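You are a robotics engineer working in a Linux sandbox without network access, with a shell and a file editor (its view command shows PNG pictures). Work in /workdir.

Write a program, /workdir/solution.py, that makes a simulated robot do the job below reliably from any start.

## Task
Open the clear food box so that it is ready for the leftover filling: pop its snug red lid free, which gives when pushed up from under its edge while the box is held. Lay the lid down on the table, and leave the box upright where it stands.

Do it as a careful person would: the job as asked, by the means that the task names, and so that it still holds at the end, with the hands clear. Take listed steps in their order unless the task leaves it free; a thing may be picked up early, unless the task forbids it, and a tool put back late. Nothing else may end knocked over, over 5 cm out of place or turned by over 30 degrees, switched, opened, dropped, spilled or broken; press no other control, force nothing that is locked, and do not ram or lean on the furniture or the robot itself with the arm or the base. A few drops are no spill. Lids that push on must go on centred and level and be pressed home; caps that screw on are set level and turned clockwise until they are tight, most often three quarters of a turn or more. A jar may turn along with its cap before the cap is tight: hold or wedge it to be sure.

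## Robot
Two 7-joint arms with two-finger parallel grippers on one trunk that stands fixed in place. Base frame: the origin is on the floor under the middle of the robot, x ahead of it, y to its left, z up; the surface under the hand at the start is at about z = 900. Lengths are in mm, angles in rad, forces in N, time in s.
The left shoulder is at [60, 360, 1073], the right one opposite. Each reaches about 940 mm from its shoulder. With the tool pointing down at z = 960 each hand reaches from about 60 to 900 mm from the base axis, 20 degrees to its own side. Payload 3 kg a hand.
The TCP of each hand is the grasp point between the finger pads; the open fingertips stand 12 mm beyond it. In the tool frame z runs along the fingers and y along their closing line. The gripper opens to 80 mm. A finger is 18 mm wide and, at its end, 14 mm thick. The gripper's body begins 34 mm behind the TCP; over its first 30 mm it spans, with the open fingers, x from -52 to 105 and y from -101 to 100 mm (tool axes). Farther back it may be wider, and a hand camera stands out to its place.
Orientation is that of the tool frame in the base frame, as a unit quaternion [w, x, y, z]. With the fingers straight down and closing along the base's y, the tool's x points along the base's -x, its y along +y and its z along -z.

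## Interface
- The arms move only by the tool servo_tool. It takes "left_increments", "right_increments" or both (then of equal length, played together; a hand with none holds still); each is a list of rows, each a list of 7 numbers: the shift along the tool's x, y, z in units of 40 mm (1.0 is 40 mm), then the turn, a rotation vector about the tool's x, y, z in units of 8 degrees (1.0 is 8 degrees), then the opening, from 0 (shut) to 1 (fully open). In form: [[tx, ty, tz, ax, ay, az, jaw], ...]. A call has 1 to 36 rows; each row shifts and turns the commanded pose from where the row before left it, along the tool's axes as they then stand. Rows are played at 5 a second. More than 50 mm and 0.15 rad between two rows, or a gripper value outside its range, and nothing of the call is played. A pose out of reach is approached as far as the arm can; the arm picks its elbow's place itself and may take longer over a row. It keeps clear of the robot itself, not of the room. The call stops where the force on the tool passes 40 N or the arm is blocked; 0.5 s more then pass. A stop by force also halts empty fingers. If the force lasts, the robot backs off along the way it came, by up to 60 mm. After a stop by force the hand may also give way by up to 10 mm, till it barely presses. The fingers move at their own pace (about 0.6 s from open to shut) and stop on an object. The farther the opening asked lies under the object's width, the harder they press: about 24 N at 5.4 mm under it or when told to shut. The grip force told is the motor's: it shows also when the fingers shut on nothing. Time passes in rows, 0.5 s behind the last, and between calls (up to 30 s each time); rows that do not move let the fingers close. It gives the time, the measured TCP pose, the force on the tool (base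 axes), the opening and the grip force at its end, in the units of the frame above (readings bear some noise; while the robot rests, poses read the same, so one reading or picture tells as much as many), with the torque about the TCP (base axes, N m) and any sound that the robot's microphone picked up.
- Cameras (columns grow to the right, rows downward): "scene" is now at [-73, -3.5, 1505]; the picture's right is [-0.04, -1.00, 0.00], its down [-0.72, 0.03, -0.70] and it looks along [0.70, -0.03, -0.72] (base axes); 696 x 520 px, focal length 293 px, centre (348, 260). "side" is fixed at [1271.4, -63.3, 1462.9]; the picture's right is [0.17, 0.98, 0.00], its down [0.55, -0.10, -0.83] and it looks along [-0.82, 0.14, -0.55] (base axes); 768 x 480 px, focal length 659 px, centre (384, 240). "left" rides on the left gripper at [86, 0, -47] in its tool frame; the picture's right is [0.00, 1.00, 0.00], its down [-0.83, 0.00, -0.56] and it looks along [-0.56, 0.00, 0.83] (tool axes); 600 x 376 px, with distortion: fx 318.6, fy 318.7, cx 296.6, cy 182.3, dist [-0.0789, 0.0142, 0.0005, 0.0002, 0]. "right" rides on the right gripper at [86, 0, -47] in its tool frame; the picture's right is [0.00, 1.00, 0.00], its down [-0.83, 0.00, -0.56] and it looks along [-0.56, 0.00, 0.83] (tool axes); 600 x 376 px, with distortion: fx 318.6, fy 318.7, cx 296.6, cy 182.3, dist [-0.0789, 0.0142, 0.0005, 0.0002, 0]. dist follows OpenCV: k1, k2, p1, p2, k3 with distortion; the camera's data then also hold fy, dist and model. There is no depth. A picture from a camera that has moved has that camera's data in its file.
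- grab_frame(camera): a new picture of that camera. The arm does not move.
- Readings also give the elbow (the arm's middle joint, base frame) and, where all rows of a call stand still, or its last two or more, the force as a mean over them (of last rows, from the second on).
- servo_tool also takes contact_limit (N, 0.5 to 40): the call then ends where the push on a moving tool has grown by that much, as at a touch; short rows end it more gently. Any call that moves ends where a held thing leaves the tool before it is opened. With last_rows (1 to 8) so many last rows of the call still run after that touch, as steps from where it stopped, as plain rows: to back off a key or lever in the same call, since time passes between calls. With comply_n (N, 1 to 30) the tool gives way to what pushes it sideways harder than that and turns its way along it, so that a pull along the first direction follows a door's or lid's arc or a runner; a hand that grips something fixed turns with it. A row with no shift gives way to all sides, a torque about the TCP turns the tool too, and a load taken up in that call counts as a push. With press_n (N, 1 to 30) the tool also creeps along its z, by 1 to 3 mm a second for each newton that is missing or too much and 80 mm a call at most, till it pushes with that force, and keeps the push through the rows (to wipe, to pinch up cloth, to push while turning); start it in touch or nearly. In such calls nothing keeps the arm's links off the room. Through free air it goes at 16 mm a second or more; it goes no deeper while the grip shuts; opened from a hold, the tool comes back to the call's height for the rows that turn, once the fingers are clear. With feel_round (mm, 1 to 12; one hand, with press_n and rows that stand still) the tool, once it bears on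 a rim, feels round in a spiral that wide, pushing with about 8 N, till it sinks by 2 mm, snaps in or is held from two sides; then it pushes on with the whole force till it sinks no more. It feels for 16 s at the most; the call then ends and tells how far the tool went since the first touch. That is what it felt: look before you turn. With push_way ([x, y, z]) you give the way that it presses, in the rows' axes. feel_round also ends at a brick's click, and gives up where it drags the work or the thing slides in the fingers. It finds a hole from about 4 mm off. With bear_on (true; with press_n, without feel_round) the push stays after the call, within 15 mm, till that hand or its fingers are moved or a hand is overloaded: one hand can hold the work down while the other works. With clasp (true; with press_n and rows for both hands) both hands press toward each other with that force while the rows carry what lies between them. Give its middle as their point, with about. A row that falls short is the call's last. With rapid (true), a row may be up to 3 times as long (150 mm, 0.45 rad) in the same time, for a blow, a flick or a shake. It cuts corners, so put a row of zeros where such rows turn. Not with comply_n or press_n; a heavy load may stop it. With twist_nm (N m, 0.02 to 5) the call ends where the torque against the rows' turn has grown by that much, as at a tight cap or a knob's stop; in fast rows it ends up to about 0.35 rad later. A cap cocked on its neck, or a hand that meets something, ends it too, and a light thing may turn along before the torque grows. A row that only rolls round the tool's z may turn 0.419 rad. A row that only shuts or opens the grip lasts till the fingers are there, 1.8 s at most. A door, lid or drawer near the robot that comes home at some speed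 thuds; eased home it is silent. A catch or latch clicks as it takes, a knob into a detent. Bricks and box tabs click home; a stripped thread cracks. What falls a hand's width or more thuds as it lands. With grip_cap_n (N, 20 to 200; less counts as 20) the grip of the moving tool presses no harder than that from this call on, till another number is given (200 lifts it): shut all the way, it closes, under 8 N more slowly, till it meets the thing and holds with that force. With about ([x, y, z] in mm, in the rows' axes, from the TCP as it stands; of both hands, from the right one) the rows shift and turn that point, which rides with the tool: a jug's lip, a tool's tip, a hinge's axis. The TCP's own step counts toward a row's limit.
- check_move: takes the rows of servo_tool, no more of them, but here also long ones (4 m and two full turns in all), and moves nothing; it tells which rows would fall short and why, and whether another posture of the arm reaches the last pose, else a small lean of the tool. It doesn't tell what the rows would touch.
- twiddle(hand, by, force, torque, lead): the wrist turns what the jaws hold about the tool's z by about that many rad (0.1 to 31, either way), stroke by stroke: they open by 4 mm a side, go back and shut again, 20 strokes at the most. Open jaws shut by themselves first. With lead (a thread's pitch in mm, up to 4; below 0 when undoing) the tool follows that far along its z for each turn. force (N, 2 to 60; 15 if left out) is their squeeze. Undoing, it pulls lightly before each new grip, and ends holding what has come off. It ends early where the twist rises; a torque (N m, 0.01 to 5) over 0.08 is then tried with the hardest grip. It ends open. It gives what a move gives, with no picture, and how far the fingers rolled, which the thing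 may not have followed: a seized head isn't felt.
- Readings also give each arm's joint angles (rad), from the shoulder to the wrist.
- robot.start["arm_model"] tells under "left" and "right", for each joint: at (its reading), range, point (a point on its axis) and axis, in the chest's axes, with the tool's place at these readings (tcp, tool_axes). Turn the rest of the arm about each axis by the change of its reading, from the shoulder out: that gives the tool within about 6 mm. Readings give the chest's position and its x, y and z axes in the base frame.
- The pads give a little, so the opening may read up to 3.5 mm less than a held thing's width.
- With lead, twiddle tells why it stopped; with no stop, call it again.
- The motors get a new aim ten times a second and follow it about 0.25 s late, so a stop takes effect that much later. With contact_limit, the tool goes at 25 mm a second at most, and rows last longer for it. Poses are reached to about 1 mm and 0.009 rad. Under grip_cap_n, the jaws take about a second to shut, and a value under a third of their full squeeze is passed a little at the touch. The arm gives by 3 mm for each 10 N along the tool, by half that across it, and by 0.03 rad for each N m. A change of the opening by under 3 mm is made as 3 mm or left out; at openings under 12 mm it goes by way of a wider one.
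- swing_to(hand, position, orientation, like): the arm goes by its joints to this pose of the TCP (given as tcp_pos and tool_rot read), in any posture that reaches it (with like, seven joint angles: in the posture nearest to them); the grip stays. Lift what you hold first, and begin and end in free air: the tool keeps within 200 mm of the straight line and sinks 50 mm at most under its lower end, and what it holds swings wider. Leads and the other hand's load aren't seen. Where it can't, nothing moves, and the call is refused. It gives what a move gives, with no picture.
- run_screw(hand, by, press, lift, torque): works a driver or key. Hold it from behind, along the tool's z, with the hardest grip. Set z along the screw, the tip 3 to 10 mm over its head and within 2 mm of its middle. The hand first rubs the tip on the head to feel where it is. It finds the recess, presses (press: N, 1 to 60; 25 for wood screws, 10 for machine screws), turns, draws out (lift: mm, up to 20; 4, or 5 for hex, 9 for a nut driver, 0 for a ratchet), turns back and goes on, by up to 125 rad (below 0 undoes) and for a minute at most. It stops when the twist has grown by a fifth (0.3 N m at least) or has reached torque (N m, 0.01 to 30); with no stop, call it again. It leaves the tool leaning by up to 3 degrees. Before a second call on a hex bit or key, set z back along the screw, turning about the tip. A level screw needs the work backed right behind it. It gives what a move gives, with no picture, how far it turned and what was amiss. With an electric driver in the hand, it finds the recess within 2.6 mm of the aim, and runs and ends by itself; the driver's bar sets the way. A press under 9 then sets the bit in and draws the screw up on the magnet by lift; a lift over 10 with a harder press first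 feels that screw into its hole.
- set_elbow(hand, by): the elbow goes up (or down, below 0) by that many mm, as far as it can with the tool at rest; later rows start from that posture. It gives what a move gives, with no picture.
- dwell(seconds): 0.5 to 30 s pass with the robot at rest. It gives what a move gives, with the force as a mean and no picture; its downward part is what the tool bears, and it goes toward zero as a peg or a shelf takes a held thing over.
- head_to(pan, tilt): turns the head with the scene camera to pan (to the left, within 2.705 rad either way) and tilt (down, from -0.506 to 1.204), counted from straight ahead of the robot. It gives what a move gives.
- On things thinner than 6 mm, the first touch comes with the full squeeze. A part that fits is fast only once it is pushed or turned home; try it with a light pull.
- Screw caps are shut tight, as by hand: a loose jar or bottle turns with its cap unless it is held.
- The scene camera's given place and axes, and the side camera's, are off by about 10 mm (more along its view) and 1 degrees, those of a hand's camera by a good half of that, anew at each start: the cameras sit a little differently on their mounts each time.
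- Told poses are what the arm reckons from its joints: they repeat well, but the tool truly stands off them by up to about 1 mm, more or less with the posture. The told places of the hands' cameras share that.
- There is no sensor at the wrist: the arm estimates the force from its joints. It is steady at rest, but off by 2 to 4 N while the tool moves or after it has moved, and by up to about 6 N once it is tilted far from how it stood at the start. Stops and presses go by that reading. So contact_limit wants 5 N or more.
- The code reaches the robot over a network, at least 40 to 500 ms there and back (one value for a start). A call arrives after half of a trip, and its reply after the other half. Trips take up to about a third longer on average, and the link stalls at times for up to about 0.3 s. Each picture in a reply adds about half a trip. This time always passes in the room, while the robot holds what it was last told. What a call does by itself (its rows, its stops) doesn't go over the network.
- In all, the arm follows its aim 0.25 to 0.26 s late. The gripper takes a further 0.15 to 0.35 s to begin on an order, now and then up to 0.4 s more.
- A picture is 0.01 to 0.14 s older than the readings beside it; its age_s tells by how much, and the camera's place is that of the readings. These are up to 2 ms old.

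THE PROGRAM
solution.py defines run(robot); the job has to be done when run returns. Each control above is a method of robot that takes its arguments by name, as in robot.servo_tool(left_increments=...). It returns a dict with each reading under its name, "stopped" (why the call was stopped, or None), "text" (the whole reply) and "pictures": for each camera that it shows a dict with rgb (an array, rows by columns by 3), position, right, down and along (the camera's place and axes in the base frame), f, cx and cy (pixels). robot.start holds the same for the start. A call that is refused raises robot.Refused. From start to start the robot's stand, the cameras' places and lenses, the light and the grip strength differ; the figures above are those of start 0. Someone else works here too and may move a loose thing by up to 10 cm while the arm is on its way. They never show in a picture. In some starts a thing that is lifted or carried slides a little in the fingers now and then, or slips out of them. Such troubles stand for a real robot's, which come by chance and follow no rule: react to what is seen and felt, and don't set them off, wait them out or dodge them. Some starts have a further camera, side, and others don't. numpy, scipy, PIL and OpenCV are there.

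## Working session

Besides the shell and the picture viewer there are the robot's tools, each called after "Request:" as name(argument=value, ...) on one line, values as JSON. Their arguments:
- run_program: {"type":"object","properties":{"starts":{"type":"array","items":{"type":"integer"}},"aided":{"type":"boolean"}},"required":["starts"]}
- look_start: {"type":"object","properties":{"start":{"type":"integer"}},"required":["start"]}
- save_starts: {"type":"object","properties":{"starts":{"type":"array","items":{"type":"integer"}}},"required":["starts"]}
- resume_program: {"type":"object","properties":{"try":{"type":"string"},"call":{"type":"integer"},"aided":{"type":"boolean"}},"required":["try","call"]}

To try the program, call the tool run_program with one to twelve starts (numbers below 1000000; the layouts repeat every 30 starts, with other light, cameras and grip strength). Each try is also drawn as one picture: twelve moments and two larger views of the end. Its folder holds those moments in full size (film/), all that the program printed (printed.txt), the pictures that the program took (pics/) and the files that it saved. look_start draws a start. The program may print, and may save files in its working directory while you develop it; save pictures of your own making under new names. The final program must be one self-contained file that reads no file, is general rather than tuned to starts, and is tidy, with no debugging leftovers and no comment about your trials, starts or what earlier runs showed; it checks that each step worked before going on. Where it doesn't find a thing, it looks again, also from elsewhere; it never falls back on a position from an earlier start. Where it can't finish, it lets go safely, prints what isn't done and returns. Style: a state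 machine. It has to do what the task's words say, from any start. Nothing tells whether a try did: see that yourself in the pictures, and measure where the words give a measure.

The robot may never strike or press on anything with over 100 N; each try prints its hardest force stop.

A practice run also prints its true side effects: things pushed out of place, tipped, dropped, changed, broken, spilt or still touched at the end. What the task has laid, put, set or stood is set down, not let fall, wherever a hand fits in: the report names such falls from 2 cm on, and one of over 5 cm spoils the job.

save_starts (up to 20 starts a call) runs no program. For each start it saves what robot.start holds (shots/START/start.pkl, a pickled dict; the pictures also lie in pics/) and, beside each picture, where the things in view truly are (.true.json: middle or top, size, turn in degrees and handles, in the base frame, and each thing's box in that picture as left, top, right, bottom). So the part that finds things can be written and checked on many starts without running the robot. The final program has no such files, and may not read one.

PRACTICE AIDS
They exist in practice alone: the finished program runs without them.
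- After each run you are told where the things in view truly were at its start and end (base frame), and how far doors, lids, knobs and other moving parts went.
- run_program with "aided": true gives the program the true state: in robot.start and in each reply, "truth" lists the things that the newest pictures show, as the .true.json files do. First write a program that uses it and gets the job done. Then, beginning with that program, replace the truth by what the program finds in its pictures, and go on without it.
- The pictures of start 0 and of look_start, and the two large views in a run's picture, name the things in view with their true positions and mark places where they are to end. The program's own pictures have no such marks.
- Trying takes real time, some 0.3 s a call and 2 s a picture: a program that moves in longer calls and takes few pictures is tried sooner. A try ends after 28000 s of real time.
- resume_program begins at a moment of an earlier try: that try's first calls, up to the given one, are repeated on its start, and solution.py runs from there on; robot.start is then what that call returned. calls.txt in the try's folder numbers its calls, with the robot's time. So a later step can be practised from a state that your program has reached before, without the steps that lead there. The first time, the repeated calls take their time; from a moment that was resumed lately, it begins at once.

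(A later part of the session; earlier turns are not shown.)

Request:
run_program(starts=[0,1,2,3,4,5,6,7,8,9,10,11], aided=true)

```text
start 0: the program ran to its end; ended at 50 s after 26 calls; force stops 0; side effects: none; picture: runs/009_start0/film.png
truly, at the start (base frame, mm): food box middle [780.0, 50.0, 930.0], turned -90.0 degrees; lid middle [780.0, 50.0, 959.0], turned -90.0 degrees
truly, at the end (base frame, mm): food box middle [780.0, 50.0, 930.0], turned -90.0 degrees; lid middle [746.0, 258.0, 913.0], turned -93.0 degrees; right table drawer middle [829.0, -250.0, 778.0], slid to 0.0 (shut 0.0, open 360.0); left table drawer middle [829.0, 350.0, 778.0], slid to 0.0 (shut 0.0, open 360.0); glass mixing bowl middle [1103.0, 52.0, 951.0], turned -90.0 degrees; pumpkin filling middle [1098.0, 51.0, 932.0]; stained baking tray middle [1089.0, -310.0, 912.0], turned -89.0 degrees
truly, parts that move: right table drawer slides from 0 (shut) to 360 (open) mm: 0 at the start, 0 to 0 on the way, 0 at the end; left table drawer slides from 0 (shut) to 360 (open) mm: 0 at the start, 0 to 0 on the way, 0 at the end
r [ 0.2 -0.7 -0.5] 0.1deg F[-1.7, 0.5, -1.1] oF[-2.0, 2.5, 1.8] op 19.5/78.1 g 23.5 
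        food [779, 51, 934] y-90 t3 z[899, 968] lid [781, 48, 986] y-90 t3 z[975, 997]
32.3 l [672.4 264.  993.4] err [-0.3 -1.   0.3] 0.2deg F[-2.3, -0.6, -0.7] oF[-2.4, 1.3, 0.9] op 19.5/78.1 g 23.8 
        food [780, 50, 932] y-90 t2 z[900, 965] lid [720, 258, 987] y-90 t3 z[976, 998]
34.6 l [677.2 264.7 945.1] err [ 1.  -0.3  1. ] 0.5deg F[-1.2, -0.3, 0.9] oF[-1.9, 0.9, 0.5] op 19.5/78.1 g 24.1 
        food [780, 50, 932] y-90 t1 z[900, 964] lid [721, 259, 925] y-90 t20 z[900, 950]
36.3 l [675.1 265.4 938.4] err [-1.1  0.4  2.3] 0.7deg F[-2.5, -0.4, 4.8] oF[-1.6, 0.9, 0.7] op 19.8/78.1 g 23.7 
        food [780, 50, 932] y-90 t1 z[900, 964] lid [721, 260, 921] y-90 t14 z[899, 944]
37.9 l [676.1 265.3 927.6] err [-0.1  0.3 -3.5] 1.1deg F[-0.9, 0.5, -0.8] oF[-1.8, 1.0, 0.8] op 0.0/78.1 g 19.1 stopped in row 3 (left hand): the held thing left the tool; the commanded pose is now the measured one
        food [780, 50, 932] y-90 t1 z[900, 964] lid [746, 258, 913] y-93 t3 z[900, 927]
39.0 l [676.1 265.3 927.8] err [-0.1  0.3  0.7] 0.2deg F[-0.1, -0.2, -1.0] oF[-1.8, 0.9, 0.9] op 0.0/78.1 g 18.6 
        food [780, 50, 932] y-90 t1 z[900, 964] lid [746, 258, 913] y-93 t3 z[900, 927]
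40.8 l [676.  265.4 926.7] err [-0.1  0.1 -1.1] 0.0deg F[0.3, 0.3, -1.5] oF[-1.8, 0.9, 1.0] op 32.0/78.1 g 0.0 
        food [780, 50, 932] y-90 t1 z[900, 964] lid [746, 258, 913] y-93 t3 z[900, 927]
42.5 l [663.9 265.3 930. ] err [-0.1 -0.1  0.3] 0.0deg F[0.9, 0.2, -1.5] oF[-2.2, 1.0, 1.0] op 32.0/78.1 g 0.1 
        food [780, 50, 932] y-90 t1 z[900, 963] lid [746, 258, 913] y-93 t3 z[900, 927]
44.3 l [ 636.4  265.4 1016.6] err [ 0.4  0.  -0.1] 0.3deg F[-2.5, -1.2, -0.5] oF[-1.7, 2.0, 0.5] op 32.0/78.1 g 0.0 
        food [780, 50, 931] y-90 t1 z[900, 963] lid [746, 258, 913] y-93 t3 z[900, 927]
45.8 r [780.3 -12.8 933. ] err [ 0.1 -0.1  0.1] 0.0deg F[-2.0, 2.1, 0.5] oF[-1.9, -1.1, -1.1] op 80.0/32.0 g 0.0 
        food [780, 50, 930] y-90 t0 z[900, 961] lid [746, 258, 913] y-93 t3 z[900, 927]
48.3 r [780.5 -69.7 933.6] err [0.5 0.3 0.6] 0.3deg F[-1.9, -0.5, -0.3] oF[-2.2, -1.2, -1.3] op 80.0/32.0 g 0.0 
        food [780, 50, 930] y-90 t0 z[900, 961] lid [746, 258, 913] y-93 t3 z[900, 927]
50.0 r [ 780.1 -119.9 1039.1] err [ 0.1  0.1 -0.9] 0.1deg F[-2.2, 0.9, -1.3] oF[-2.5, -1.2, -1.9] op 80.0/32.0 g 0.0 
        food [780, 50, 930] y-90 t0 z[900, 961] lid [746, 258, 913] y-93 t3 z[900, 927]

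start 1: the program ran to its end; ended at 46 s after 26 calls; force stops 0; side effects: none; picture: runs/009_start1/film.png
truly, at the start (base frame, mm): food box middle [830.0, 0.0, 930.0], turned -90.0 degrees; lid middle [830.0, 0.0, 959.0], turned -90.0 degrees
truly, at the end (base frame, mm): food box middle [830.0, 0.0, 930.0], turned -89.0 degrees; lid middle [780.0, 210.0, 913.0], turned -90.0 degrees; right table drawer middle [879.0, -300.0, 778.0], slid to 0.0 (shut 0.0, open 360.0); left table drawer middle [879.0, 300.0, 778.0], slid to 0.0 (shut 0.0, open 360.0); glass mixing bowl middle [1152.0, 2.0, 951.0], turned -90.0 degrees; pumpkin filling middle [1148.0, 1.0, 932.0]; stained baking tray middle [1139.0, -360.0, 912.0], turned -89.0 degrees
truly, parts that move: right table drawer slides from 0 (shut) to 360 (open) mm: 0 at the start, 0 to 0 on the way, 0 at the end; left table drawer slides from 0 (shut) to 360 (open) mm: 0 at the start, 0 to 0 on the way, 0 at the end
op
        food [830, 0, 931] y-90 t0 z[900, 961] lid [831, 1, 966] y-89 t3 z[954, 977]
   SOUND heard: pop
25.6 l [783.    4.  993.8] err [ 0.2 -0.2  0.5] 0.2deg F[-0.9, 1.0, 0.2] oF[0.6, 1.2, 2.4] op 19.2/77.4 g 32.1 
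        food [830, 0, 930] y-89 t0 z[900, 961] lid [831, 1, 986] y-89 t3 z[975, 997]
29.3 l [721.8 215.2 993. ] err [-0.9  0.2 -0.1] 0.3deg F[-0.9, 1.9, 0.3] oF[0.4, 1.2, 2.4] op 19.2/77.4 g 31.7 
        food [830, 0, 930] y-89 t0 z[900, 961] lid [770, 212, 986] y-90 t3 z[974, 997]
31.5 l [726.4 215.2 945.6] err [0.2 0.2 1.5] 0.6deg F[0.0, 1.4, 3.4] oF[0.1, 1.4, 2.4] op 19.1/77.4 g 31.9 
        food [830, 0, 930] y-89 t0 z[900, 961] lid [770, 212, 925] y-90 t19 z[900, 950]
33.0 l [725.4 213.8 937.5] err [-0.8 -1.2  1.4] 0.6deg F[-1.4, 2.2, 6.2] oF[-0.4, 1.4, 2.6] op 19.2/77.4 g 31.8 
        food [830, 0, 930] y-89 t0 z[900, 961] lid [771, 211, 921] y-89 t13 z[899, 942]
34.4 l [726.  215.8 927.5] err [-0.2  0.8 -3.6] 1.1deg F[-0.7, 1.4, 0.6] oF[-0.4, 2.0, 3.1] op 11.1/77.4 g 31.8 
        food [830, 0, 930] y-89 t0 z[900, 961] lid [773, 212, 930] y-89 t25 z[899, 962]
35.3 l [725.7 214.6 927.7] err [-0.5 -0.4  0.6] 0.2deg F[-2.0, 1.2, 1.5] oF[-0.8, 1.6, 3.0] op 11.1/77.4 g 32.2 
        food [830, 0, 930] y-89 t0 z[900, 961] lid [772, 211, 931] y-89 t26 z[899, 964]
36.9 l [725.8 214.6 927.8] err [0.1 0.  0.1] 0.0deg F[-1.7, 1.0, 0.3] oF[-0.6, 1.9, 3.0] op 32.1/77.4 g 0.0 
        food [830, 0, 930] y-89 t0 z[900, 961] lid [780, 210, 913] y-90 t3 z[900, 927]
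38.5 l [714.2 214.6 930.3] err [ 0.4  0.  -0.5] 0.0deg F[-0.3, 2.3, 0.7] oF[-0.8, 1.6, 3.0] op 32.1/77.4 g 0.1 
        food [830, 0, 930] y-89 t0 z[900, 961] lid [780, 210, 913] y-90 t3 z[900, 927]
40.0 l [ 686.8  214.9 1017.3] err [ 1.   0.3 -0.5] 0.1deg F[-2.8, 2.3, 0.8] oF[0.4, 2.0, 3.2] op 32.1/77.4 g 0.0 
        food [830, 0, 930] y-89 t0 z[900, 961] lid [780, 210, 913] y-90 t3 z[900, 927]
41.4 r [830.  -63.1 932.4] err [-0.2 -0.1 -0.1] 0.1deg F[0.7, 2.1, 2.9] oF[-2.8, 2.3, 2.1] op 80.0/32.1 g 0.1 
        food [830, 0, 930] y-89 t0 z[900, 961] lid [780, 210, 913] y-90 t3 z[900, 927]
43.7 r [ 832.  -120.4  934.1] err [-0.1 -0.4  1.1] 0.1deg F[0.5, 2.6, 3.7] oF[-2.3, 2.2, 2.2] op 80.0/32.1 g 0.1 
        food [830, 0, 930] y-89 t0 z[900, 961] lid [780, 210, 913] y-90 t3 z[900, 927]
45.4 r [ 832.7 -170.6 1038.4] err [-0.3 -0.6 -1.6] 0.2deg F[-0.7, 1.0, 2.9] oF[-1.5, 0.8, 1.4] op 80.0/32.1 g 0.0 
        food [830, 0, 930] y-89 t0 z[900, 961] lid [780, 210, 913] y-90 t3 z[900, 927]

start 2: the program ran to its end; ended at 43 s after 26 calls; force stops 0; side effects: none; picture: runs/009_start2/film.png
truly, at the start (base frame, mm): food box middle [780.0, 0.0, 930.0], turned -90.0 degrees; lid middle [780.0, 0.0, 959.0], turned -90.0 degrees
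truly, at the end (base frame, mm): food box middle [780.0, 0.0, 930.0], turned -90.0 degrees; lid middle [733.0, 207.0, 913.0], turned -92.0 degrees; right table drawer middle [829.0, -300.0, 778.0], slid to 0.0 (shut 0.0, open 360.0); left table drawer middle [829.0, 300.0, 778.0], slid to 0.0 (shut 0.0, open 360.0); glass mixing bowl middle [1102.0, 2.0, 951.0], turned -90.0 degrees; pumpkin filling middle [1098.0, 1.0, 932.0]; stained baking tray middle [1089.0, -360.0, 912.0], turned -89.0 degrees
truly, parts that move: right table drawer slides from 0 (shut) to 360 (open) mm: 0 at the start, 0 to 0 on the way, 0 at the end; left table drawer slides from 0 (shut) to 360 (open) mm: 0 at the start, 0 to 0 on the way, 0 at the end
       food [780, 0, 930] y-90 t0 z[900, 961] lid [781, -1, 968] y-90 t2 z[958, 978]
   SOUND heard: pop
23.9 l [733.4   5.1 993.4] err [0.5 0.1 0.1] 0.4deg F[3.4, 0.9, -4.7] oF[0.4, 3.0, -0.2] op 18.9/77.2 g 44.2 
        food [780, 0, 930] y-90 t0 z[900, 961] lid [782, 0, 987] y-90 t2 z[977, 997]
27.6 l [673.6 215.4 992.3] err [ 0.9  0.4 -0.8] 0.3deg F[3.0, 1.9, -0.9] oF[0.0, 3.2, 0.1] op 18.9/77.2 g 44.2 
        food [780, 0, 930] y-90 t0 z[900, 961] lid [722, 210, 986] y-90 t2 z[976, 997]
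30.0 l [676.6 214.7 945.1] err [ 0.4 -0.3  1. ] 0.2deg F[3.6, -0.2, 1.7] oF[0.1, 2.6, 0.1] op 18.9/77.2 g 44.3 
        food [780, 0, 930] y-90 t0 z[900, 961] lid [721, 209, 925] y-90 t19 z[901, 949]
31.4 l [675.8 214.1 942. ] err [-0.4 -0.9  5.9] 1.1deg F[-0.3, 0.6, 9.6] oF[0.3, 2.5, 0.1] op 18.9/77.2 g 44.3 
        food [780, 0, 930] y-90 t0 z[900, 961] lid [721, 209, 923] y-90 t17 z[899, 947]
32.9 l [675.6 215.5 924.4] err [-0.6  0.5 -6.7] 1.0deg F[3.7, 0.8, -0.5] oF[0.8, 2.9, 0.7] op 11.0/77.2 g 44.1 
        food [780, 0, 930] y-90 t0 z[900, 961] lid [722, 210, 928] y-90 t24 z[900, 955]
33.7 l [676.6 214.8 927.7] err [ 0.4 -0.2  0.6] 0.2deg F[1.3, 1.2, -1.7] oF[0.8, 3.0, 0.5] op 11.0/77.2 g 44.0 
        food [780, 0, 930] y-90 t0 z[900, 961] lid [723, 209, 931] y-90 t25 z[903, 960]
35.4 l [676.5 214.9 927.7] err [-0.1  0.1  0. ] 0.0deg F[1.1, 1.2, -1.5] oF[0.9, 3.1, 0.4] op 31.9/77.2 g 0.1 
        food [780, 0, 930] y-90 t0 z[900, 961] lid [733, 207, 913] y-92 t3 z[900, 927]
37.0 l [665.2 214.8 929.7] err [ 0.7 -0.1 -1. ] 0.0deg F[4.3, 0.3, -2.3] oF[1.0, 3.0, 0.3] op 31.9/77.2 g 0.0 
        food [780, 0, 930] y-90 t0 z[900, 961] lid [733, 207, 913] y-92 t3 z[900, 927]
38.4 l [ 635.8  214.7 1017.4] err [-0.7 -0.2 -0.3] 0.2deg F[1.9, -1.3, -1.7] oF[0.8, 2.9, 1.2] op 31.9/77.2 g 0.1 
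        food [780, 0, 930] y-90 t0 z[900, 961] lid [733, 207, 913] y-92 t3 z[900, 927]
39.7 r [780.3 -63.3 932.9] err [ 0.  -0.1  0.1] 0.0deg F[0.6, 2.8, 1.2] oF[1.6, -1.2, -1.3] op 80.1/31.9 g 0.1 
        food [780, 0, 930] y-90 t0 z[900, 961] lid [733, 207, 913] y-92 t3 z[900, 927]
41.9 r [ 780.5 -120.5  933. ] err [ 0.5 -0.5  0. ] 0.3deg F[0.1, 3.2, -0.3] oF[2.0, -0.8, -3.0] op 80.1/31.9 g 0.1 
        food [780, 0, 930] y-90 t0 z[900, 961] lid [733, 207, 913] y-92 t3 z[900, 927]
43.3 r [ 779.6 -169.7 1039.8] err [-0.4  0.3 -0.2] 0.2deg F[0.7, 4.1, 0.2] oF[3.8, 0.7, -2.5] op 80.1/31.9 g 0.1 
        food [780, 0, 930] y-90 t0 z[900, 961] lid [733, 207, 913] y-92 t3 z[900, 927]

start 3: the program ran to its end; ended at 44 s after 26 calls; force stops 0; side effects: none; picture: runs/009_start3/film.png
truly, at the start (base frame, mm): food box middle [780.0, 50.0, 930.0], turned -90.0 degrees; lid middle [780.0, 50.0, 959.0], turned -90.0 degrees
truly, at the end (base frame, mm): food box middle [780.0, 50.0, 930.0], turned -90.0 degrees; lid middle [731.0, 257.0, 913.0], turned -90.0 degrees; right table drawer middle [829.0, -250.0, 778.0], slid to 0.0 (shut 0.0, open 360.0); left table drawer middle [829.0, 350.0, 778.0], slid to 0.0 (shut 0.0, open 360.0); glass mixing bowl middle [1103.0, 52.0, 951.0], turned -90.0 degrees; pumpkin filling middle [1098.0, 51.0, 932.0]; stained baking tray middle [1089.0, -310.0, 912.0], turned -89.0 degrees
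truly, parts that move: right table drawer slides from 0 (shut) to 360 (open) mm: 0 at the start, 0 to 0 on the way, 0 at the end; left table drawer slides from 0 (shut) to 360 (open) mm: 0 at the start, 0 to 0 on the way, 0 at the end
pop
        food [781, 50, 931] y-90 t1 z[900, 963] lid [781, 49, 966] y-89 t3 z[955, 978]
   SOUND heard: pop
24.4 l [732.8  55.  993.4] err [-0.1  0.   0.1] 0.2deg F[-1.2, 1.0, 0.2] oF[1.8, 1.6, 2.2] op 19.2/77.7 g 36.2 
        food [780, 50, 931] y-90 t0 z[900, 962] lid [781, 49, 987] y-89 t2 z[976, 998]
28.1 l [672.4 265.2 992.9] err [-0.3  0.2 -0.2] 0.3deg F[0.0, -0.9, 1.9] oF[1.4, 1.1, 2.3] op 19.2/77.7 g 35.8 
        food [780, 50, 931] y-90 t0 z[900, 961] lid [721, 260, 986] y-89 t2 z[975, 997]
30.1 l [676.4 265.  944.3] err [0.2 0.  0.2] 0.7deg F[0.7, 0.0, 4.3] oF[1.5, 1.0, 2.0] op 19.2/77.7 g 36.0 
        food [780, 50, 931] y-90 t0 z[900, 961] lid [721, 259, 924] y-90 t18 z[900, 949]
31.4 l [675.9 264.2 938.1] err [-0.3 -0.8  2. ] 0.5deg F[-0.6, -1.2, 7.4] oF[1.6, 1.2, 1.8] op 19.2/77.7 g 36.3 
        food [780, 50, 930] y-90 t0 z[900, 961] lid [722, 259, 921] y-89 t13 z[899, 943]
32.7 l [676.2 266.  929.2] err [ 0.   1.  -1.9] 0.8deg F[0.6, 0.5, 5.5] oF[1.5, 1.2, 1.9] op 10.8/77.7 g 36.4 
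        food [780, 50, 930] y-90 t0 z[900, 961] lid [724, 261, 931] y-88 t25 z[899, 963]
33.6 l [676.1 264.7 927.8] err [-0.1 -0.3  0.7] 0.2deg F[1.0, 0.0, 6.3] oF[1.5, 1.4, 1.9] op 10.8/77.7 g 35.8 
        food [780, 50, 930] y-90 t0 z[900, 961] lid [723, 259, 931] y-89 t27 z[899, 963]
35.2 l [675.9 264.7 926.7] err [-0.2  0.  -1.1] 0.5deg F[1.2, 0.8, 3.4] oF[1.6, 1.2, 1.9] op 31.8/77.7 g 0.0 
        food [780, 50, 930] y-90 t0 z[900, 961] lid [731, 257, 913] y-90 t3 z[900, 927]
36.7 l [664.3 264.9 929.5] err [ 0.4  0.2 -0.2] 0.2deg F[1.1, 0.2, 1.1] oF[1.8, 1.4, 1.9] op 31.8/77.7 g 0.1 
        food [780, 50, 930] y-90 t0 z[900, 961] lid [731, 257, 913] y-90 t3 z[900, 927]
38.2 l [ 636.4  265.3 1015.7] err [ 0.5  0.6 -1. ] 0.1deg F[1.3, 1.7, 0.0] oF[2.0, 1.3, 2.1] op 31.8/77.7 g 0.2 
        food [780, 50, 930] y-90 t0 z[900, 961] lid [731, 257, 913] y-90 t3 z[900, 927]
39.5 r [780.5 -13.4 933.4] err [-0.1 -0.1  0.1] 0.0deg F[1.8, 1.3, 2.0] oF[1.1, 1.4, 0.1] op 80.1/31.8 g 0.1 
        food [780, 50, 930] y-90 t0 z[900, 961] lid [731, 257, 913] y-90 t3 z[900, 927]
41.8 r [779.9 -69.4 932.8] err [-0.1  0.6 -0.2] 0.3deg F[1.7, 1.0, 2.6] oF[1.0, 1.4, 0.0] op 80.1/31.8 g 0.2 
        food [780, 50, 930] y-90 t0 z[900, 961] lid [731, 257, 913] y-90 t3 z[900, 927]
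43.4 r [ 780.2 -119.9 1041. ] err [0.2 0.1 1. ] 0.3deg F[1.5, 1.0, 1.4] oF[0.8, 1.4, 0.2] op 80.1/31.8 g 0.1 
        food [780, 50, 930] y-90 t0 z[900, 961] lid [731, 257, 913] y-90 t3 z[900, 927]

start 4: the program ran to its end; ended at 41 s after 26 calls; force stops 0; side effects: none; picture: runs/009_start4/film.png
truly, at the start (base frame, mm): food box middle [830.0, 0.0, 930.0], turned -90.0 degrees; lid middle [830.0, 0.0, 959.0], turned -90.0 degrees
truly, at the end (base frame, mm): food box middle [830.0, 1.0, 930.0], turned -90.0 degrees; lid middle [780.0, 209.0, 913.0], turned -91.0 degrees; right table drawer middle [879.0, -300.0, 778.0], slid to 0.0 (shut 0.0, open 360.0); left table drawer middle [879.0, 300.0, 778.0], slid to 0.0 (shut 0.0, open 360.0); glass mixing bowl middle [1152.0, 2.0, 951.0], turned -90.0 degrees; pumpkin filling middle [1148.0, 1.0, 932.0]; stained baking tray middle [1139.0, -360.0, 912.0], turned -89.0 degrees
truly, parts that move: right table drawer slides from 0 (shut) to 360 (open) mm: 0 at the start, 0 to 0 on the way, 0 at the end; left table drawer slides from 0 (shut) to 360 (open) mm: 0 at the start, 0 to 0 on the way, 0 at the end
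     food [830, 0, 932] y-91 t2 z[899, 965] lid [830, 0, 965] y-90 t4 z[953, 977]
   SOUND heard: pop
22.9 l [783.8   6.2 994.8] err [0.9 1.2 1.5] 0.7deg F[-1.9, -1.0, 0.8] oF[0.7, 4.0, 8.4] op 19.1/77.8 g 41.8 
        food [830, 2, 937] y-90 t5 z[899, 975] lid [832, 2, 985] y-90 t6 z[971, 999]
26.7 l [721.8 214.1 992.3] err [-0.9 -0.9 -0.8] 0.5deg F[0.5, -1.1, -1.0] oF[0.2, 3.1, 6.4] op 19.1/77.8 g 42.3 
        food [830, 1, 934] y-90 t3 z[899, 968] lid [769, 209, 983] y-90 t6 z[969, 997]
28.7 l [727.  214.8 946.9] err [ 0.8 -0.2  2.8] 1.3deg F[-1.3, 0.1, 4.0] oF[0.6, 3.4, 6.2] op 18.9/77.8 g 42.3 
        food [830, 1, 933] y-90 t2 z[899, 967] lid [771, 210, 926] y-90 t21 z[900, 951]
30.1 l [725.7 214.2 937.4] err [-0.5 -0.8  1.3] 0.4deg F[-2.6, -1.6, 7.6] oF[0.5, 3.2, 6.2] op 19.1/77.8 g 42.0 
        food [829, 1, 933] y-90 t2 z[899, 966] lid [772, 210, 920] y-89 t12 z[899, 942]
31.2 l [725.8 216.1 927.5] err [-0.4  1.1 -3.6] 0.8deg F[-0.1, -1.7, 1.9] oF[0.2, 3.1, 5.7] op 10.8/77.8 g 42.5 
        food [830, 1, 932] y-90 t2 z[899, 965] lid [773, 211, 931] y-89 t26 z[899, 962]
32.1 l [725.7 215.1 927.1] err [-0.5  0.1  0. ] 0.5deg F[0.6, -1.7, 3.7] oF[0.3, 3.1, 5.5] op 10.6/77.8 g 42.0 
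        food [830, 1, 932] y-90 t2 z[900, 965] lid [772, 210, 931] y-90 t27 z[899, 962]
33.5 l [726.2 215.  926.7] err [ 0.5 -0.1 -0.4] 0.4deg F[0.2, -2.5, 0.1] oF[0.3, 3.2, 5.6] op 31.7/77.8 g 0.0 
        food [830, 1, 932] y-90 t2 z[900, 964] lid [780, 209, 913] y-91 t3 z[900, 927]
34.9 l [714.8 214.3 930.1] err [ 0.6 -0.7  0.4] 0.2deg F[-0.5, 0.0, 1.0] oF[0.6, 3.3, 5.1] op 31.7/77.8 g 0.0 
        food [830, 1, 932] y-90 t1 z[900, 964] lid [780, 209, 913] y-91 t3 z[900, 927]
36.4 l [ 685.1  215.3 1015.8] err [-1.1  0.3 -0.9] 0.2deg F[-2.2, -2.3, 2.1] oF[-1.1, 3.1, 5.1] op 31.7/77.8 g 0.0 
        food [830, 0, 931] y-90 t1 z[900, 962] lid [780, 209, 913] y-91 t3 z[900, 927]
37.6 r [829.6 -62.7 933. ] err [ 0.   0.  -0.8] 0.0deg F[0.2, 2.7, 2.3] oF[-2.0, -2.1, 2.0] op 79.9/31.7 g 0.0 
        food [830, 1, 930] y-90 t0 z[900, 961] lid [780, 209, 913] y-91 t3 z[900, 927]
39.8 r [ 830.6 -119.8  933.8] err [0.6 0.2 0.8] 0.2deg F[-0.1, 2.5, 2.0] oF[-1.6, -1.0, 1.9] op 79.9/31.7 g 0.0 
        food [830, 1, 930] y-90 t0 z[900, 961] lid [780, 209, 913] y-91 t3 z[900, 927]
41.2 r [ 829.8 -170.3 1039. ] err [-0.2 -0.3 -1. ] 0.3deg F[-0.4, 1.9, 1.5] oF[-0.2, -2.0, 1.5] op 79.9/31.7 g 0.1 
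        food [830, 1, 930] y-90 t0 z[900, 961] lid [780, 209, 913] y-91 t3 z[900, 927]

start 5: the program ran to its end; ended at 43 s after 26 calls; force stops 0; side effects: none; picture: runs/009_start5/film.png
truly, at the start (base frame, mm): food box middle [780.0, 0.0, 930.0], turned -90.0 degrees; lid middle [780.0, 0.0, 959.0], turned -90.0 degrees
truly, at the end (base frame, mm): food box middle [780.0, 1.0, 930.0], turned -90.0 degrees; lid middle [730.0, 209.0, 913.0], turned -91.0 degrees; right table drawer middle [829.0, -300.0, 778.0], slid to 0.0 (shut 0.0, open 360.0); left table drawer middle [829.0, 300.0, 778.0], slid to 0.0 (shut 0.0, open 360.0); glass mixing bowl middle [1102.0, 2.0, 951.0], turned -90.0 degrees; pumpkin filling middle [1098.0, 1.0, 932.0]; stained baking tray middle [1089.0, -360.0, 912.0], turned -89.0 degrees
truly, parts that move: right table drawer slides from 0 (shut) to 360 (open) mm: 0 at the start, 0 to 0 on the way, 0 at the end; left table drawer slides from 0 (shut) to 360 (open) mm: 0 at the start, 0 to 0 on the way, 0 at the end
 z[900, 961] lid [781, 1, 966] y-90 t3 z[955, 977]
   SOUND heard: pop
23.8 l [732.7   5.1 993.4] err [-0.2  0.1  0.1] 0.2deg F[-0.7, 1.5, -1.2] oF[-0.3, -3.7, -1.6] op 19.1/78.0 g 33.6 
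        food [780, 0, 930] y-90 t0 z[900, 961] lid [780, 0, 986] y-90 t3 z[975, 997]
27.4 l [672.  215.2 991.1] err [-0.7  0.2 -2. ] 0.4deg F[2.8, 0.7, -0.8] oF[-0.4, -3.7, -1.5] op 19.1/78.0 g 34.3 
        food [780, 0, 930] y-90 t0 z[900, 961] lid [719, 211, 984] y-90 t3 z[973, 994]
29.3 l [676.1 214.4 945.9] err [-0.1 -0.6  1.8] 0.4deg F[-1.1, -0.5, 1.9] oF[-0.6, -3.7, -1.1] op 19.1/78.0 g 33.9 
        food [780, 0, 930] y-90 t0 z[900, 961] lid [720, 210, 925] y-90 t20 z[900, 950]
30.7 l [675.8 214.1 938.4] err [-0.4 -0.9  2.3] 0.6deg F[-0.1, -1.0, 3.8] oF[0.2, -3.6, -1.5] op 19.1/78.0 g 34.0 
        food [780, 0, 930] y-90 t0 z[900, 961] lid [721, 210, 921] y-89 t13 z[899, 943]
32.0 l [675.9 216.1 927.2] err [-0.3  1.1 -3.9] 1.0deg F[1.3, -0.7, -0.3] oF[0.0, -3.9, -1.6] op 11.3/78.0 g 34.7 
        food [780, 0, 930] y-90 t0 z[900, 961] lid [724, 212, 923] y-89 t16 z[899, 946]
32.9 l [676.2 214.8 927.4] err [ 0.  -0.2  0.3] 0.3deg F[1.9, -0.3, 0.0] oF[0.0, -3.9, -1.6] op 11.3/78.0 g 34.2 
        food [780, 0, 930] y-90 t0 z[900, 961] lid [724, 210, 924] y-90 t17 z[899, 948]
34.7 l [676.2 214.9 927.4] err [0.  0.1 0. ] 0.0deg F[1.8, 0.2, -0.9] oF[-0.1, -3.7, -1.7] op 32.4/78.0 g 0.1 
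        food [780, 0, 930] y-90 t0 z[900, 961] lid [730, 209, 913] y-91 t3 z[900, 927]
36.2 l [664.  215.  929.7] err [-0.2  0.1 -0.7] 0.0deg F[-0.2, 0.7, -2.6] oF[-0.3, -4.2, -1.3] op 32.4/78.0 g 0.0 
        food [780, 0, 930] y-90 t0 z[900, 961] lid [730, 209, 913] y-91 t3 z[900, 927]
37.6 l [ 636.   214.6 1017.6] err [-0.2 -0.3  0.2] 0.1deg F[1.5, 0.1, -0.9] oF[0.1, -4.2, -0.4] op 32.4/78.0 g 0.0 
        food [780, 0, 930] y-90 t0 z[900, 961] lid [730, 209, 913] y-91 t3 z[900, 927]
38.9 r [780.2 -62.9 933.1] err [ 0.   0.  -0.1] 0.0deg F[-0.3, -4.2, -0.5] oF[1.3, -0.1, -0.8] op 80.0/32.4 g 0.0 
        food [780, 1, 930] y-90 t0 z[900, 961] lid [730, 209, 913] y-91 t3 z[900, 927]
41.1 r [ 780.3 -119.8  932.7] err [ 0.3  0.2 -0.3] 0.3deg F[-0.9, -1.6, -0.2] oF[1.3, -0.1, -0.8] op 80.0/32.4 g 0.2 
        food [780, 1, 930] y-90 t0 z[900, 961] lid [730, 209, 913] y-91 t3 z[900, 927]
42.6 r [ 779.5 -169.9 1039.6] err [-0.5  0.1 -0.4] 0.1deg F[-0.2, -1.1, -1.3] oF[1.0, 0.5, -0.5] op 80.0/32.4 g 0.0 
        food [780, 1, 930] y-90 t0 z[900, 961] lid [730, 209, 913] y-91 t3 z[900, 927]

start 6: the program ran to its end; ended at 53 s after 26 calls; force stops 0; side effects: none; picture: runs/009_start6/film.png
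truly, at the start (base frame, mm): food box middle [780.0, 50.0, 930.0], turned -90.0 degrees; lid middle [780.0, 50.0, 959.0], turned -90.0 degrees
truly, at the end (base frame, mm): food box middle [780.0, 50.0, 930.0], turned -90.0 degrees; lid middle [733.0, 259.0, 913.0], turned -89.0 degrees; right table drawer middle [829.0, -250.0, 778.0], slid to 0.0 (shut 0.0, open 360.0); left table drawer middle [829.0, 350.0, 778.0], slid to 0.0 (shut 0.0, open 360.0); glass mixing bowl middle [1103.0, 52.0, 951.0], turned -90.0 degrees; pumpkin filling middle [1098.0, 51.0, 932.0]; stained baking tray middle [1089.0, -310.0, 912.0], turned -89.0 degrees
truly, parts that move: right table drawer slides from 0 (shut) to 360 (open) mm: 0 at the start, 0 to 0 on the way, 0 at the end; left table drawer slides from 0 (shut) to 360 (open) mm: 0 at the start, 0 to 0 on the way, 0 at the end
 t0 z[900, 961] lid [780, 50, 967] y-90 t3 z[955, 978]
   SOUND heard: pop
29.0 l [732.7  54.8 993.1] err [-0.2 -0.2 -0.2] 0.2deg F[-0.2, 0.4, -1.5] oF[-1.7, -2.1, 3.6] op 19.4/77.7 g 34.8 
        food [780, 50, 930] y-90 t0 z[900, 961] lid [781, 49, 986] y-90 t2 z[976, 996]
33.1 l [672.7 265.2 993.5] err [-0.   0.2  0.4] 0.3deg F[2.0, -0.1, 0.0] oF[-2.4, -3.2, 4.0] op 19.2/77.7 g 35.4 
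        food [780, 50, 930] y-90 t0 z[900, 961] lid [721, 260, 986] y-90 t3 z[975, 997]
35.6 l [676.7 264.7 945.9] err [ 0.5 -0.3  1.8] 0.5deg F[0.1, 0.2, 4.0] oF[-0.7, -2.1, 2.8] op 19.2/77.7 g 34.5 
        food [780, 50, 930] y-90 t0 z[900, 961] lid [721, 260, 925] y-90 t20 z[900, 950]
37.5 l [675.8 265.  936.9] err [-0.4  0.   0.8] 0.4deg F[2.3, -2.1, 3.3] oF[-1.6, -2.6, 2.4] op 19.2/77.7 g 35.2 
        food [780, 50, 930] y-90 t0 z[900, 961] lid [722, 260, 920] y-89 t12 z[899, 941]
38.9 l [675.8 264.9 928.2] err [-0.4 -0.1 -2.9] 0.8deg F[0.3, -0.9, -0.2] oF[-1.6, -3.1, 2.5] op 11.2/77.7 g 34.9 
        food [780, 50, 930] y-90 t0 z[900, 961] lid [724, 260, 927] y-89 t20 z[899, 955]
40.1 l [676.6 265.5 927.7] err [0.4 0.5 0.6] 0.2deg F[0.2, -0.1, 1.0] oF[-1.5, -2.3, 2.7] op 11.0/77.7 g 34.4 
        food [780, 50, 930] y-90 t0 z[900, 961] lid [724, 260, 928] y-89 t22 z[899, 957]
42.0 l [676.3 265.4 927.5] err [-0.3 -0.1 -0.2] 0.2deg F[0.5, -0.3, -0.2] oF[-1.4, -2.4, 3.0] op 32.1/77.5 g 0.1 
        food [780, 50, 930] y-90 t0 z[900, 961] lid [733, 259, 913] y-89 t3 z[900, 927]
43.8 l [665.  265.7 929.9] err [ 0.7  0.3 -0.6] 0.2deg F[1.2, 0.2, -0.2] oF[-1.5, -2.4, 2.8] op 32.1/77.5 g 0.1 
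        food [780, 50, 930] y-90 t0 z[900, 961] lid [733, 259, 913] y-89 t3 z[900, 927]
45.7 l [ 635.1  265.2 1017.6] err [-1.2 -0.2  0.1] 0.2deg F[0.4, 1.0, -1.1] oF[-1.1, -1.9, 2.3] op 32.1/77.5 g 0.1 
        food [780, 50, 930] y-90 t0 z[900, 961] lid [733, 259, 913] y-89 t3 z[900, 927]
47.3 r [780.4 -13.3 933.2] err [-0.1  0.  -0.2] 0.0deg F[-1.4, -2.0, 0.9] oF[0.5, 0.6, -0.8] op 80.0/32.1 g 0.1 
        food [780, 50, 930] y-90 t0 z[900, 961] lid [733, 259, 913] y-89 t3 z[900, 927]
50.0 r [779.6 -69.2 933.5] err [-0.4  0.8  0.5] 0.3deg F[-1.8, -0.7, 0.6] oF[0.4, 0.5, -0.9] op 80.0/32.1 g 0.0 
        food [780, 50, 930] y-90 t0 z[900, 961] lid [733, 259, 913] y-89 t3 z[900, 927]
52.7 r [ 780.4 -120.9 1038.8] err [ 0.4 -0.9 -1.2] 0.2deg F[-1.6, -2.6, 1.0] oF[0.7, 0.6, 0.1] op 80.0/32.1 g 0.1 
        food [780, 50, 930] y-90 t0 z[900, 961] lid [733, 259, 913] y-89 t3 z[900, 927]

start 7: the program ran to its end; ended at 41 s after 26 calls; force stops 0; side effects: none; picture: runs/009_start7/film.png
truly, at the start (base frame, mm): food box middle [830.0, 0.0, 930.0], turned -90.0 degrees
truly, at the end (base frame, mm): food box middle [830.0, 0.0, 930.0], turned -90.0 degrees; lid middle [793.0, 209.0, 913.0], turned -95.0 degrees; right table drawer middle [879.0, -300.0, 778.0], slid to 0.0 (shut 0.0, open 360.0); left table drawer middle [879.0, 300.0, 778.0], slid to 0.0 (shut 0.0, open 360.0); glass mixing bowl middle [1152.0, 2.0, 951.0], turned -90.0 degrees; pumpkin filling middle [1148.0, 1.0, 932.0]; stained baking tray middle [1139.0, -360.0, 912.0], turned -89.0 degrees
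truly, parts that move: right table drawer slides from 0 (shut) to 360 (open) mm: 0 at the start, 0 to 0 on the way, 0 at the end; left table drawer slides from 0 (shut) to 360 (open) mm: 0 at the start, 0 to 0 on the way, 0 at the end
 5.3 993. ] err [-0.5  0.3 -0.3] 0.3deg F[0.6, -2.5, -0.2] oF[0.3, -2.5, -3.9] op 19.4/78.2 g 20.1 
        food [829, 0, 930] y-90 t0 z[900, 961] lid [830, 1, 987] y-90 t1 z[977, 997]
26.6 l [723.9 215.7 993.3] err [2.2 0.7 0.2] 0.3deg F[0.8, -2.6, -0.2] oF[0.4, -2.3, -3.7] op 19.4/78.2 g 20.6 
        food [829, 0, 930] y-90 t0 z[900, 961] lid [772, 211, 987] y-90 t1 z[978, 997]
28.6 l [724.3 214.7 945.5] err [-0.9 -0.3  1.4] 0.7deg F[0.3, -2.5, 3.6] oF[0.0, -2.4, -3.7] op 19.3/78.2 g 19.7 
        food [829, 0, 930] y-90 t0 z[900, 961] lid [768, 211, 925] y-90 t19 z[900, 950]
30.1 l [724.8 214.9 935.7] err [-0.4 -0.1 -0.4] 0.2deg F[-0.2, -2.7, 2.1] oF[0.0, -2.4, -3.7] op 19.4/78.2 g 20.2 
        food [829, 0, 930] y-90 t0 z[900, 961] lid [771, 212, 919] y-88 t11 z[899, 940]
31.0 l [725.9 215.2 930.1] err [ 0.7  0.2 -1. ] 0.6deg F[0.3, -2.5, 0.9] oF[0.3, -2.2, -3.7] op 0.0/78.2 g 15.6 stopped in row 2 (left hand): the held thing left the tool; the commanded pose is now the measured one
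        food [830, 0, 930] y-90 t0 z[900, 961] lid [785, 212, 914] y-90 t4 z[899, 930]
32.0 l [724.7 215.1 927.6] err [-0.5  0.1  0.5] 0.2deg F[-0.2, -1.3, 0.4] oF[-0.1, -2.4, -3.7] op 0.0/78.2 g 15.3 
        food [829, 0, 930] y-90 t0 z[900, 961] lid [785, 211, 917] y-91 t7 z[898, 935]
33.7 l [724.5 215.  926.8] err [-0.2 -0.1 -0.8] 0.0deg F[0.0, -1.9, -0.6] oF[0.1, -2.3, -3.7] op 32.0/78.2 g 0.0 
        food [829, 0, 930] y-90 t0 z[900, 961] lid [793, 209, 913] y-95 t3 z[900, 927]
35.1 l [713.3 214.8 930.5] err [ 0.8 -0.2  0.7] 0.1deg F[0.2, -2.6, 0.7] oF[0.2, -2.2, -3.7] op 32.0/78.2 g 0.1 
        food [829, 0, 930] y-90 t0 z[900, 961] lid [793, 209, 913] y-95 t3 z[900, 927]
36.5 l [ 683.5  215.8 1016. ] err [-1.   0.8 -0.8] 0.1deg F[-0.2, -2.3, 0.9] oF[1.5, -3.2, -3.8] op 32.0/78.2 g 0.0 
        food [830, 0, 930] y-90 t0 z[900, 961] lid [793, 209, 913] y-95 t3 z[900, 927]
37.7 r [829.4 -62.8 933. ] err [0. 0. 0.] 0.1deg F[1.3, -3.2, -3.8] oF[-0.1, -2.6, 0.8] op 80.0/32.0 g 0.0 
        food [830, 0, 930] y-90 t0 z[900, 961] lid [793, 209, 913] y-95 t3 z[900, 927]
40.0 r [ 829.  -119.5  932.9] err [ 0.   0.5 -0.1] 0.3deg F[0.7, -1.4, -2.6] oF[0.4, -2.1, 0.8] op 80.0/32.0 g 0.1 
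        food [830, 0, 930] y-90 t0 z[900, 961] lid [793, 209, 913] y-95 t3 z[900, 927]
41.4 r [ 828.8 -170.3 1040.4] err [-0.2 -0.3  0.4] 0.4deg F[-0.3, -1.2, -2.7] oF[0.8, -2.6, 0.9] op 80.0/32.0 g 0.1 
        food [830, 0, 930] y-90 t0 z[900, 961] lid [793, 209, 913] y-95 t3 z[900, 927]

start 8: the program ran to its end; ended at 48 s after 26 calls; force stops 0; side effects: none; picture: runs/009_start8/film.png
truly, at the start (base frame, mm): food box middle [780.0, 0.0, 930.0], turned -90.0 degrees; lid middle [780.0, 0.0, 959.0], turned -90.0 degrees; left table drawer middle [829.0, 300.0, 778.0], slid to 0.0 (shut 0.0, open 360.0)
truly, at the end (base frame, mm): food box middle [779.0, 1.0, 930.0], turned -90.0 degrees; lid middle [732.0, 209.0, 913.0], turned -90.0 degrees; right table drawer middle [829.0, -300.0, 778.0], slid to 0.0 (shut 0.0, open 360.0); left table drawer middle [829.0, 300.0, 778.0], slid to 0.0 (shut 0.0, open 360.0); glass mixing bowl middle [1102.0, 2.0, 951.0], turned -90.0 degrees; pumpkin filling middle [1098.0, 1.0, 932.0]; stained baking tray middle [1089.0, -360.0, 912.0], turned -89.0 degrees
truly, parts that move: left table drawer slides from 0 (shut) to 360 (open) mm: 0 at the start, 0 to 0 on the way, 0 at the end; right table drawer slides from 0 (shut) to 360 (open) mm: 0 at the start, 0 to 0 on the way, 0 at the end
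eard:pop
        food [780, 1, 934] y-90 t3 z[899, 968] lid [781, 0, 967] y-91 t3 z[955, 978]
   SOUND heard: pop
27.1 l [733.3   5.8 995.3] err [0.4 0.8 2. ] 0.3deg F[0.0, -0.6, 0.1] oF[-0.2, 5.6, 4.0] op 19.4/77.5 g 25.3 
        food [780, 1, 938] y-90 t7 z[898, 979] lid [782, 1, 986] y-90 t6 z[971, 1001]
30.9 l [671.4 214.  991.3] err [-1.3 -1.  -1.8] 0.4deg F[0.8, 0.1, -1.2] oF[0.0, 3.8, 1.2] op 19.4/77.5 g 25.7 
        food [780, 1, 934] y-91 t3 z[898, 970] lid [720, 210, 982] y-90 t6 z[967, 997]
33.0 l [676.8 214.6 945.9] err [ 0.6 -0.4  1.8] 0.8deg F[1.4, 0.2, 2.6] oF[-0.1, 4.0, 0.2] op 19.4/77.5 g 25.8 
        food [780, 1, 934] y-91 t3 z[898, 969] lid [721, 210, 925] y-90 t20 z[900, 951]
34.7 l [675.7 216.  936.7] err [-0.5  1.   0.6] 0.5deg F[-0.2, 0.1, 5.4] oF[0.0, 4.1, 0.3] op 19.2/77.5 g 26.0 
        food [780, 1, 934] y-91 t3 z[898, 969] lid [723, 212, 920] y-89 t12 z[899, 941]
35.9 l [676.2 214.6 929.2] err [ 0.  -0.4 -1.9] 0.7deg F[0.3, 1.1, 0.6] oF[0.0, 4.2, 0.5] op 11.2/77.5 g 26.1 
        food [780, 1, 934] y-91 t3 z[898, 969] lid [724, 210, 929] y-89 t21 z[899, 959]
37.0 l [676.1 215.  927.8] err [-0.1  0.   0.7] 0.3deg F[-0.1, 1.0, 2.5] oF[0.1, 4.4, 0.4] op 11.2/77.5 g 25.5 
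        food [780, 1, 934] y-91 t3 z[898, 969] lid [724, 211, 928] y-89 t22 z[899, 958]
38.9 l [676.2 214.8 926.9] err [ 0.1 -0.2 -0.9] 0.3deg F[-0.1, 0.8, 0.9] oF[0.0, 4.3, 0.4] op 32.3/77.5 g 0.0 
        food [780, 1, 934] y-91 t3 z[898, 969] lid [732, 209, 913] y-90 t3 z[900, 927]
40.6 l [664.  215.1 929.5] err [-0.2  0.3 -0.4] 0.1deg F[0.9, 0.6, -0.2] oF[0.2, 4.1, 0.3] op 32.3/77.5 g 0.0 
        food [780, 1, 934] y-91 t3 z[898, 969] lid [732, 209, 913] y-90 t3 z[900, 927]
42.2 l [ 635.7  214.7 1016.7] err [-0.5 -0.1 -0.2] 0.2deg F[1.9, 0.4, 0.0] oF[0.7, 4.4, 0.7] op 32.3/77.5 g 0.1 
        food [780, 1, 934] y-91 t3 z[898, 969] lid [732, 209, 913] y-90 t3 z[900, 927]
43.7 r [779.7 -63.  932.3] err [-0.1  0.   0.1] 0.2deg F[0.8, 4.2, 1.5] oF[1.9, 0.1, 0.2] op 80.0/32.3 g 0.1 
        food [779, 1, 930] y-90 t0 z[900, 961] lid [732, 209, 913] y-90 t3 z[900, 927]
46.2 r [ 779.6 -119.6  933.1] err [-0.4  0.4  0.1] 0.3deg F[-1.1, 2.9, 0.8] oF[1.8, 0.4, 0.0] op 80.0/32.3 g 0.1 
        food [779, 1, 930] y-90 t0 z[900, 961] lid [732, 209, 913] y-90 t3 z[900, 927]
48.0 r [ 780.7 -169.5 1040.2] err [0.7 0.5 0.2] 0.5deg F[-1.3, 3.5, 0.3] oF[1.8, 0.1, 0.2] op 80.0/32.3 g 0.0 
        food [779, 1, 930] y-90 t0 z[900, 961] lid [732, 209, 913] y-90 t3 z[900, 927]

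start 9: the program ran to its end; ended at 44 s after 26 calls; force stops 0; side effects: none; picture: runs/009_start9/film.png
truly, at the start (base frame, mm): food box middle [780.0, 50.0, 930.0], turned -90.0 degrees; lid middle [780.0, 50.0, 959.0], turned -90.0 degrees
truly, at the end (base frame, mm): food box middle [780.0, 50.0, 930.0], turned -90.0 degrees; lid middle [732.0, 258.0, 913.0], turned -92.0 degrees; right table drawer middle [829.0, -250.0, 778.0], slid to 0.0 (shut 0.0, open 360.0); left table drawer middle [829.0, 350.0, 778.0], slid to 0.0 (shut 0.0, open 360.0); glass mixing bowl middle [1103.0, 52.0, 951.0], turned -90.0 degrees; pumpkin filling middle [1098.0, 51.0, 932.0]; stained baking tray middle [1089.0, -310.0, 912.0], turned -89.0 degrees
truly, parts that move: right table drawer slides from 0 (shut) to 360 (open) mm: 0 at the start, 0 to 0 on the way, 0 at the end; left table drawer slides from 0 (shut) to 360 (open) mm: 0 at the start, 0 to 0 on the way, 0 at the end
1] y-90 t1 z[900, 963] lid [780, 50, 966] y-90 t4 z[954, 978]
   SOUND heard: pop
24.4 l [733.   55.2 994.3] err [0.1 0.2 1. ] 0.3deg F[-2.5, -0.2, 0.5] oF[2.5, 4.2, 0.8] op 19.0/77.9 g 36.0 
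        food [780, 50, 932] y-90 t1 z[899, 964] lid [781, 50, 986] y-89 t5 z[973, 999]
28.1 l [672.4 264.5 992.9] err [-0.3 -0.5 -0.2] 0.4deg F[-2.2, -0.1, 0.3] oF[2.1, 4.2, -0.4] op 19.0/77.9 g 36.6 
        food [780, 49, 931] y-90 t1 z[900, 962] lid [720, 259, 984] y-90 t5 z[971, 998]
30.1 l [676.  265.3 946.7] err [-0.2  0.3  2.6] 0.8deg F[-1.6, -0.2, 3.9] oF[2.3, 3.6, -0.3] op 19.0/77.9 g 36.2 
        food [780, 49, 931] y-90 t1 z[900, 962] lid [720, 260, 926] y-90 t21 z[900, 951]
31.6 l [677.  264.6 938. ] err [ 0.8 -0.4  1.9] 0.4deg F[-2.9, -1.4, 6.3] oF[2.3, 3.5, -0.5] op 19.4/77.9 g 36.0 
        food [780, 49, 931] y-90 t1 z[900, 962] lid [723, 260, 921] y-89 t13 z[899, 943]
32.9 l [674.8 265.3 926.9] err [-1.4  0.3 -4.2] 1.0deg F[-2.8, -0.1, 2.0] oF[1.7, 3.4, 0.2] op 11.4/77.9 g 35.8 
        food [780, 49, 931] y-90 t1 z[900, 962] lid [723, 260, 923] y-89 t17 z[899, 948]
33.8 l [676.  264.8 926.6] err [-0.2 -0.2 -0.5] 0.5deg F[-2.3, -0.1, -0.1] oF[2.8, 3.8, -0.5] op 11.0/77.9 g 35.8 
        food [780, 49, 931] y-90 t1 z[900, 962] lid [725, 259, 924] y-90 t18 z[899, 949]
35.3 l [676.1 264.9 926.7] err [0.1 0.1 0.1] 0.0deg F[-2.4, -0.1, 0.3] oF[2.7, 3.8, -0.5] op 32.3/77.9 g 0.2 
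        food [780, 49, 931] y-90 t0 z[900, 962] lid [732, 258, 913] y-92 t3 z[900, 927]
36.8 l [664.7 265.2 929.4] err [ 0.6  0.3 -0.3] 0.0deg F[0.3, 0.3, 0.9] oF[2.5, 3.8, -0.5] op 32.3/77.9 g 0.1 
        food [780, 49, 931] y-90 t0 z[900, 962] lid [732, 258, 913] y-92 t3 z[900, 927]
38.3 l [ 636.1  264.9 1016.1] err [ 0.   0.  -0.6] 0.1deg F[-2.3, 0.5, -0.4] oF[2.3, 4.6, -1.8] op 32.3/77.9 g 0.1 
        food [780, 49, 931] y-90 t0 z[900, 962] lid [732, 258, 913] y-92 t3 z[900, 927]
39.6 r [779.7 -13.5 933.4] err [-0.1 -0.1 -0.1] 0.0deg F[1.7, 4.6, -2.2] oF[-2.1, 0.0, -0.1] op 80.2/32.3 g 0.0 
        food [780, 50, 930] y-90 t0 z[900, 961] lid [732, 258, 913] y-92 t3 z[900, 927]
41.8 r [779.8 -69.  932.5] err [-0.2  1.  -0.5] 0.4deg F[1.7, 4.1, -2.5] oF[-2.2, 0.2, -0.1] op 80.2/32.3 g 0.0 
        food [780, 50, 930] y-90 t0 z[900, 961] lid [732, 258, 913] y-92 t3 z[900, 927]
43.5 r [ 779.4 -119.9 1040.3] err [-0.6  0.1  0.3] 0.4deg F[1.8, 3.5, -1.6] oF[-2.1, -0.5, 0.2] op 80.2/32.3 g 0.1 
        food [780, 50, 930] y-90 t0 z[900, 961] lid [732, 258, 913] y-92 t3 z[900, 927]

start 10: the program ran to its end; ended at 50 s after 26 calls; force stops 0; side effects: none; picture: runs/009_start10/film.png
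truly, at the start (base frame, mm): food box middle [830.0, 0.0, 930.0], turned -90.0 degrees; lid middle [830.0, 0.0, 959.0], turned -90.0 degrees
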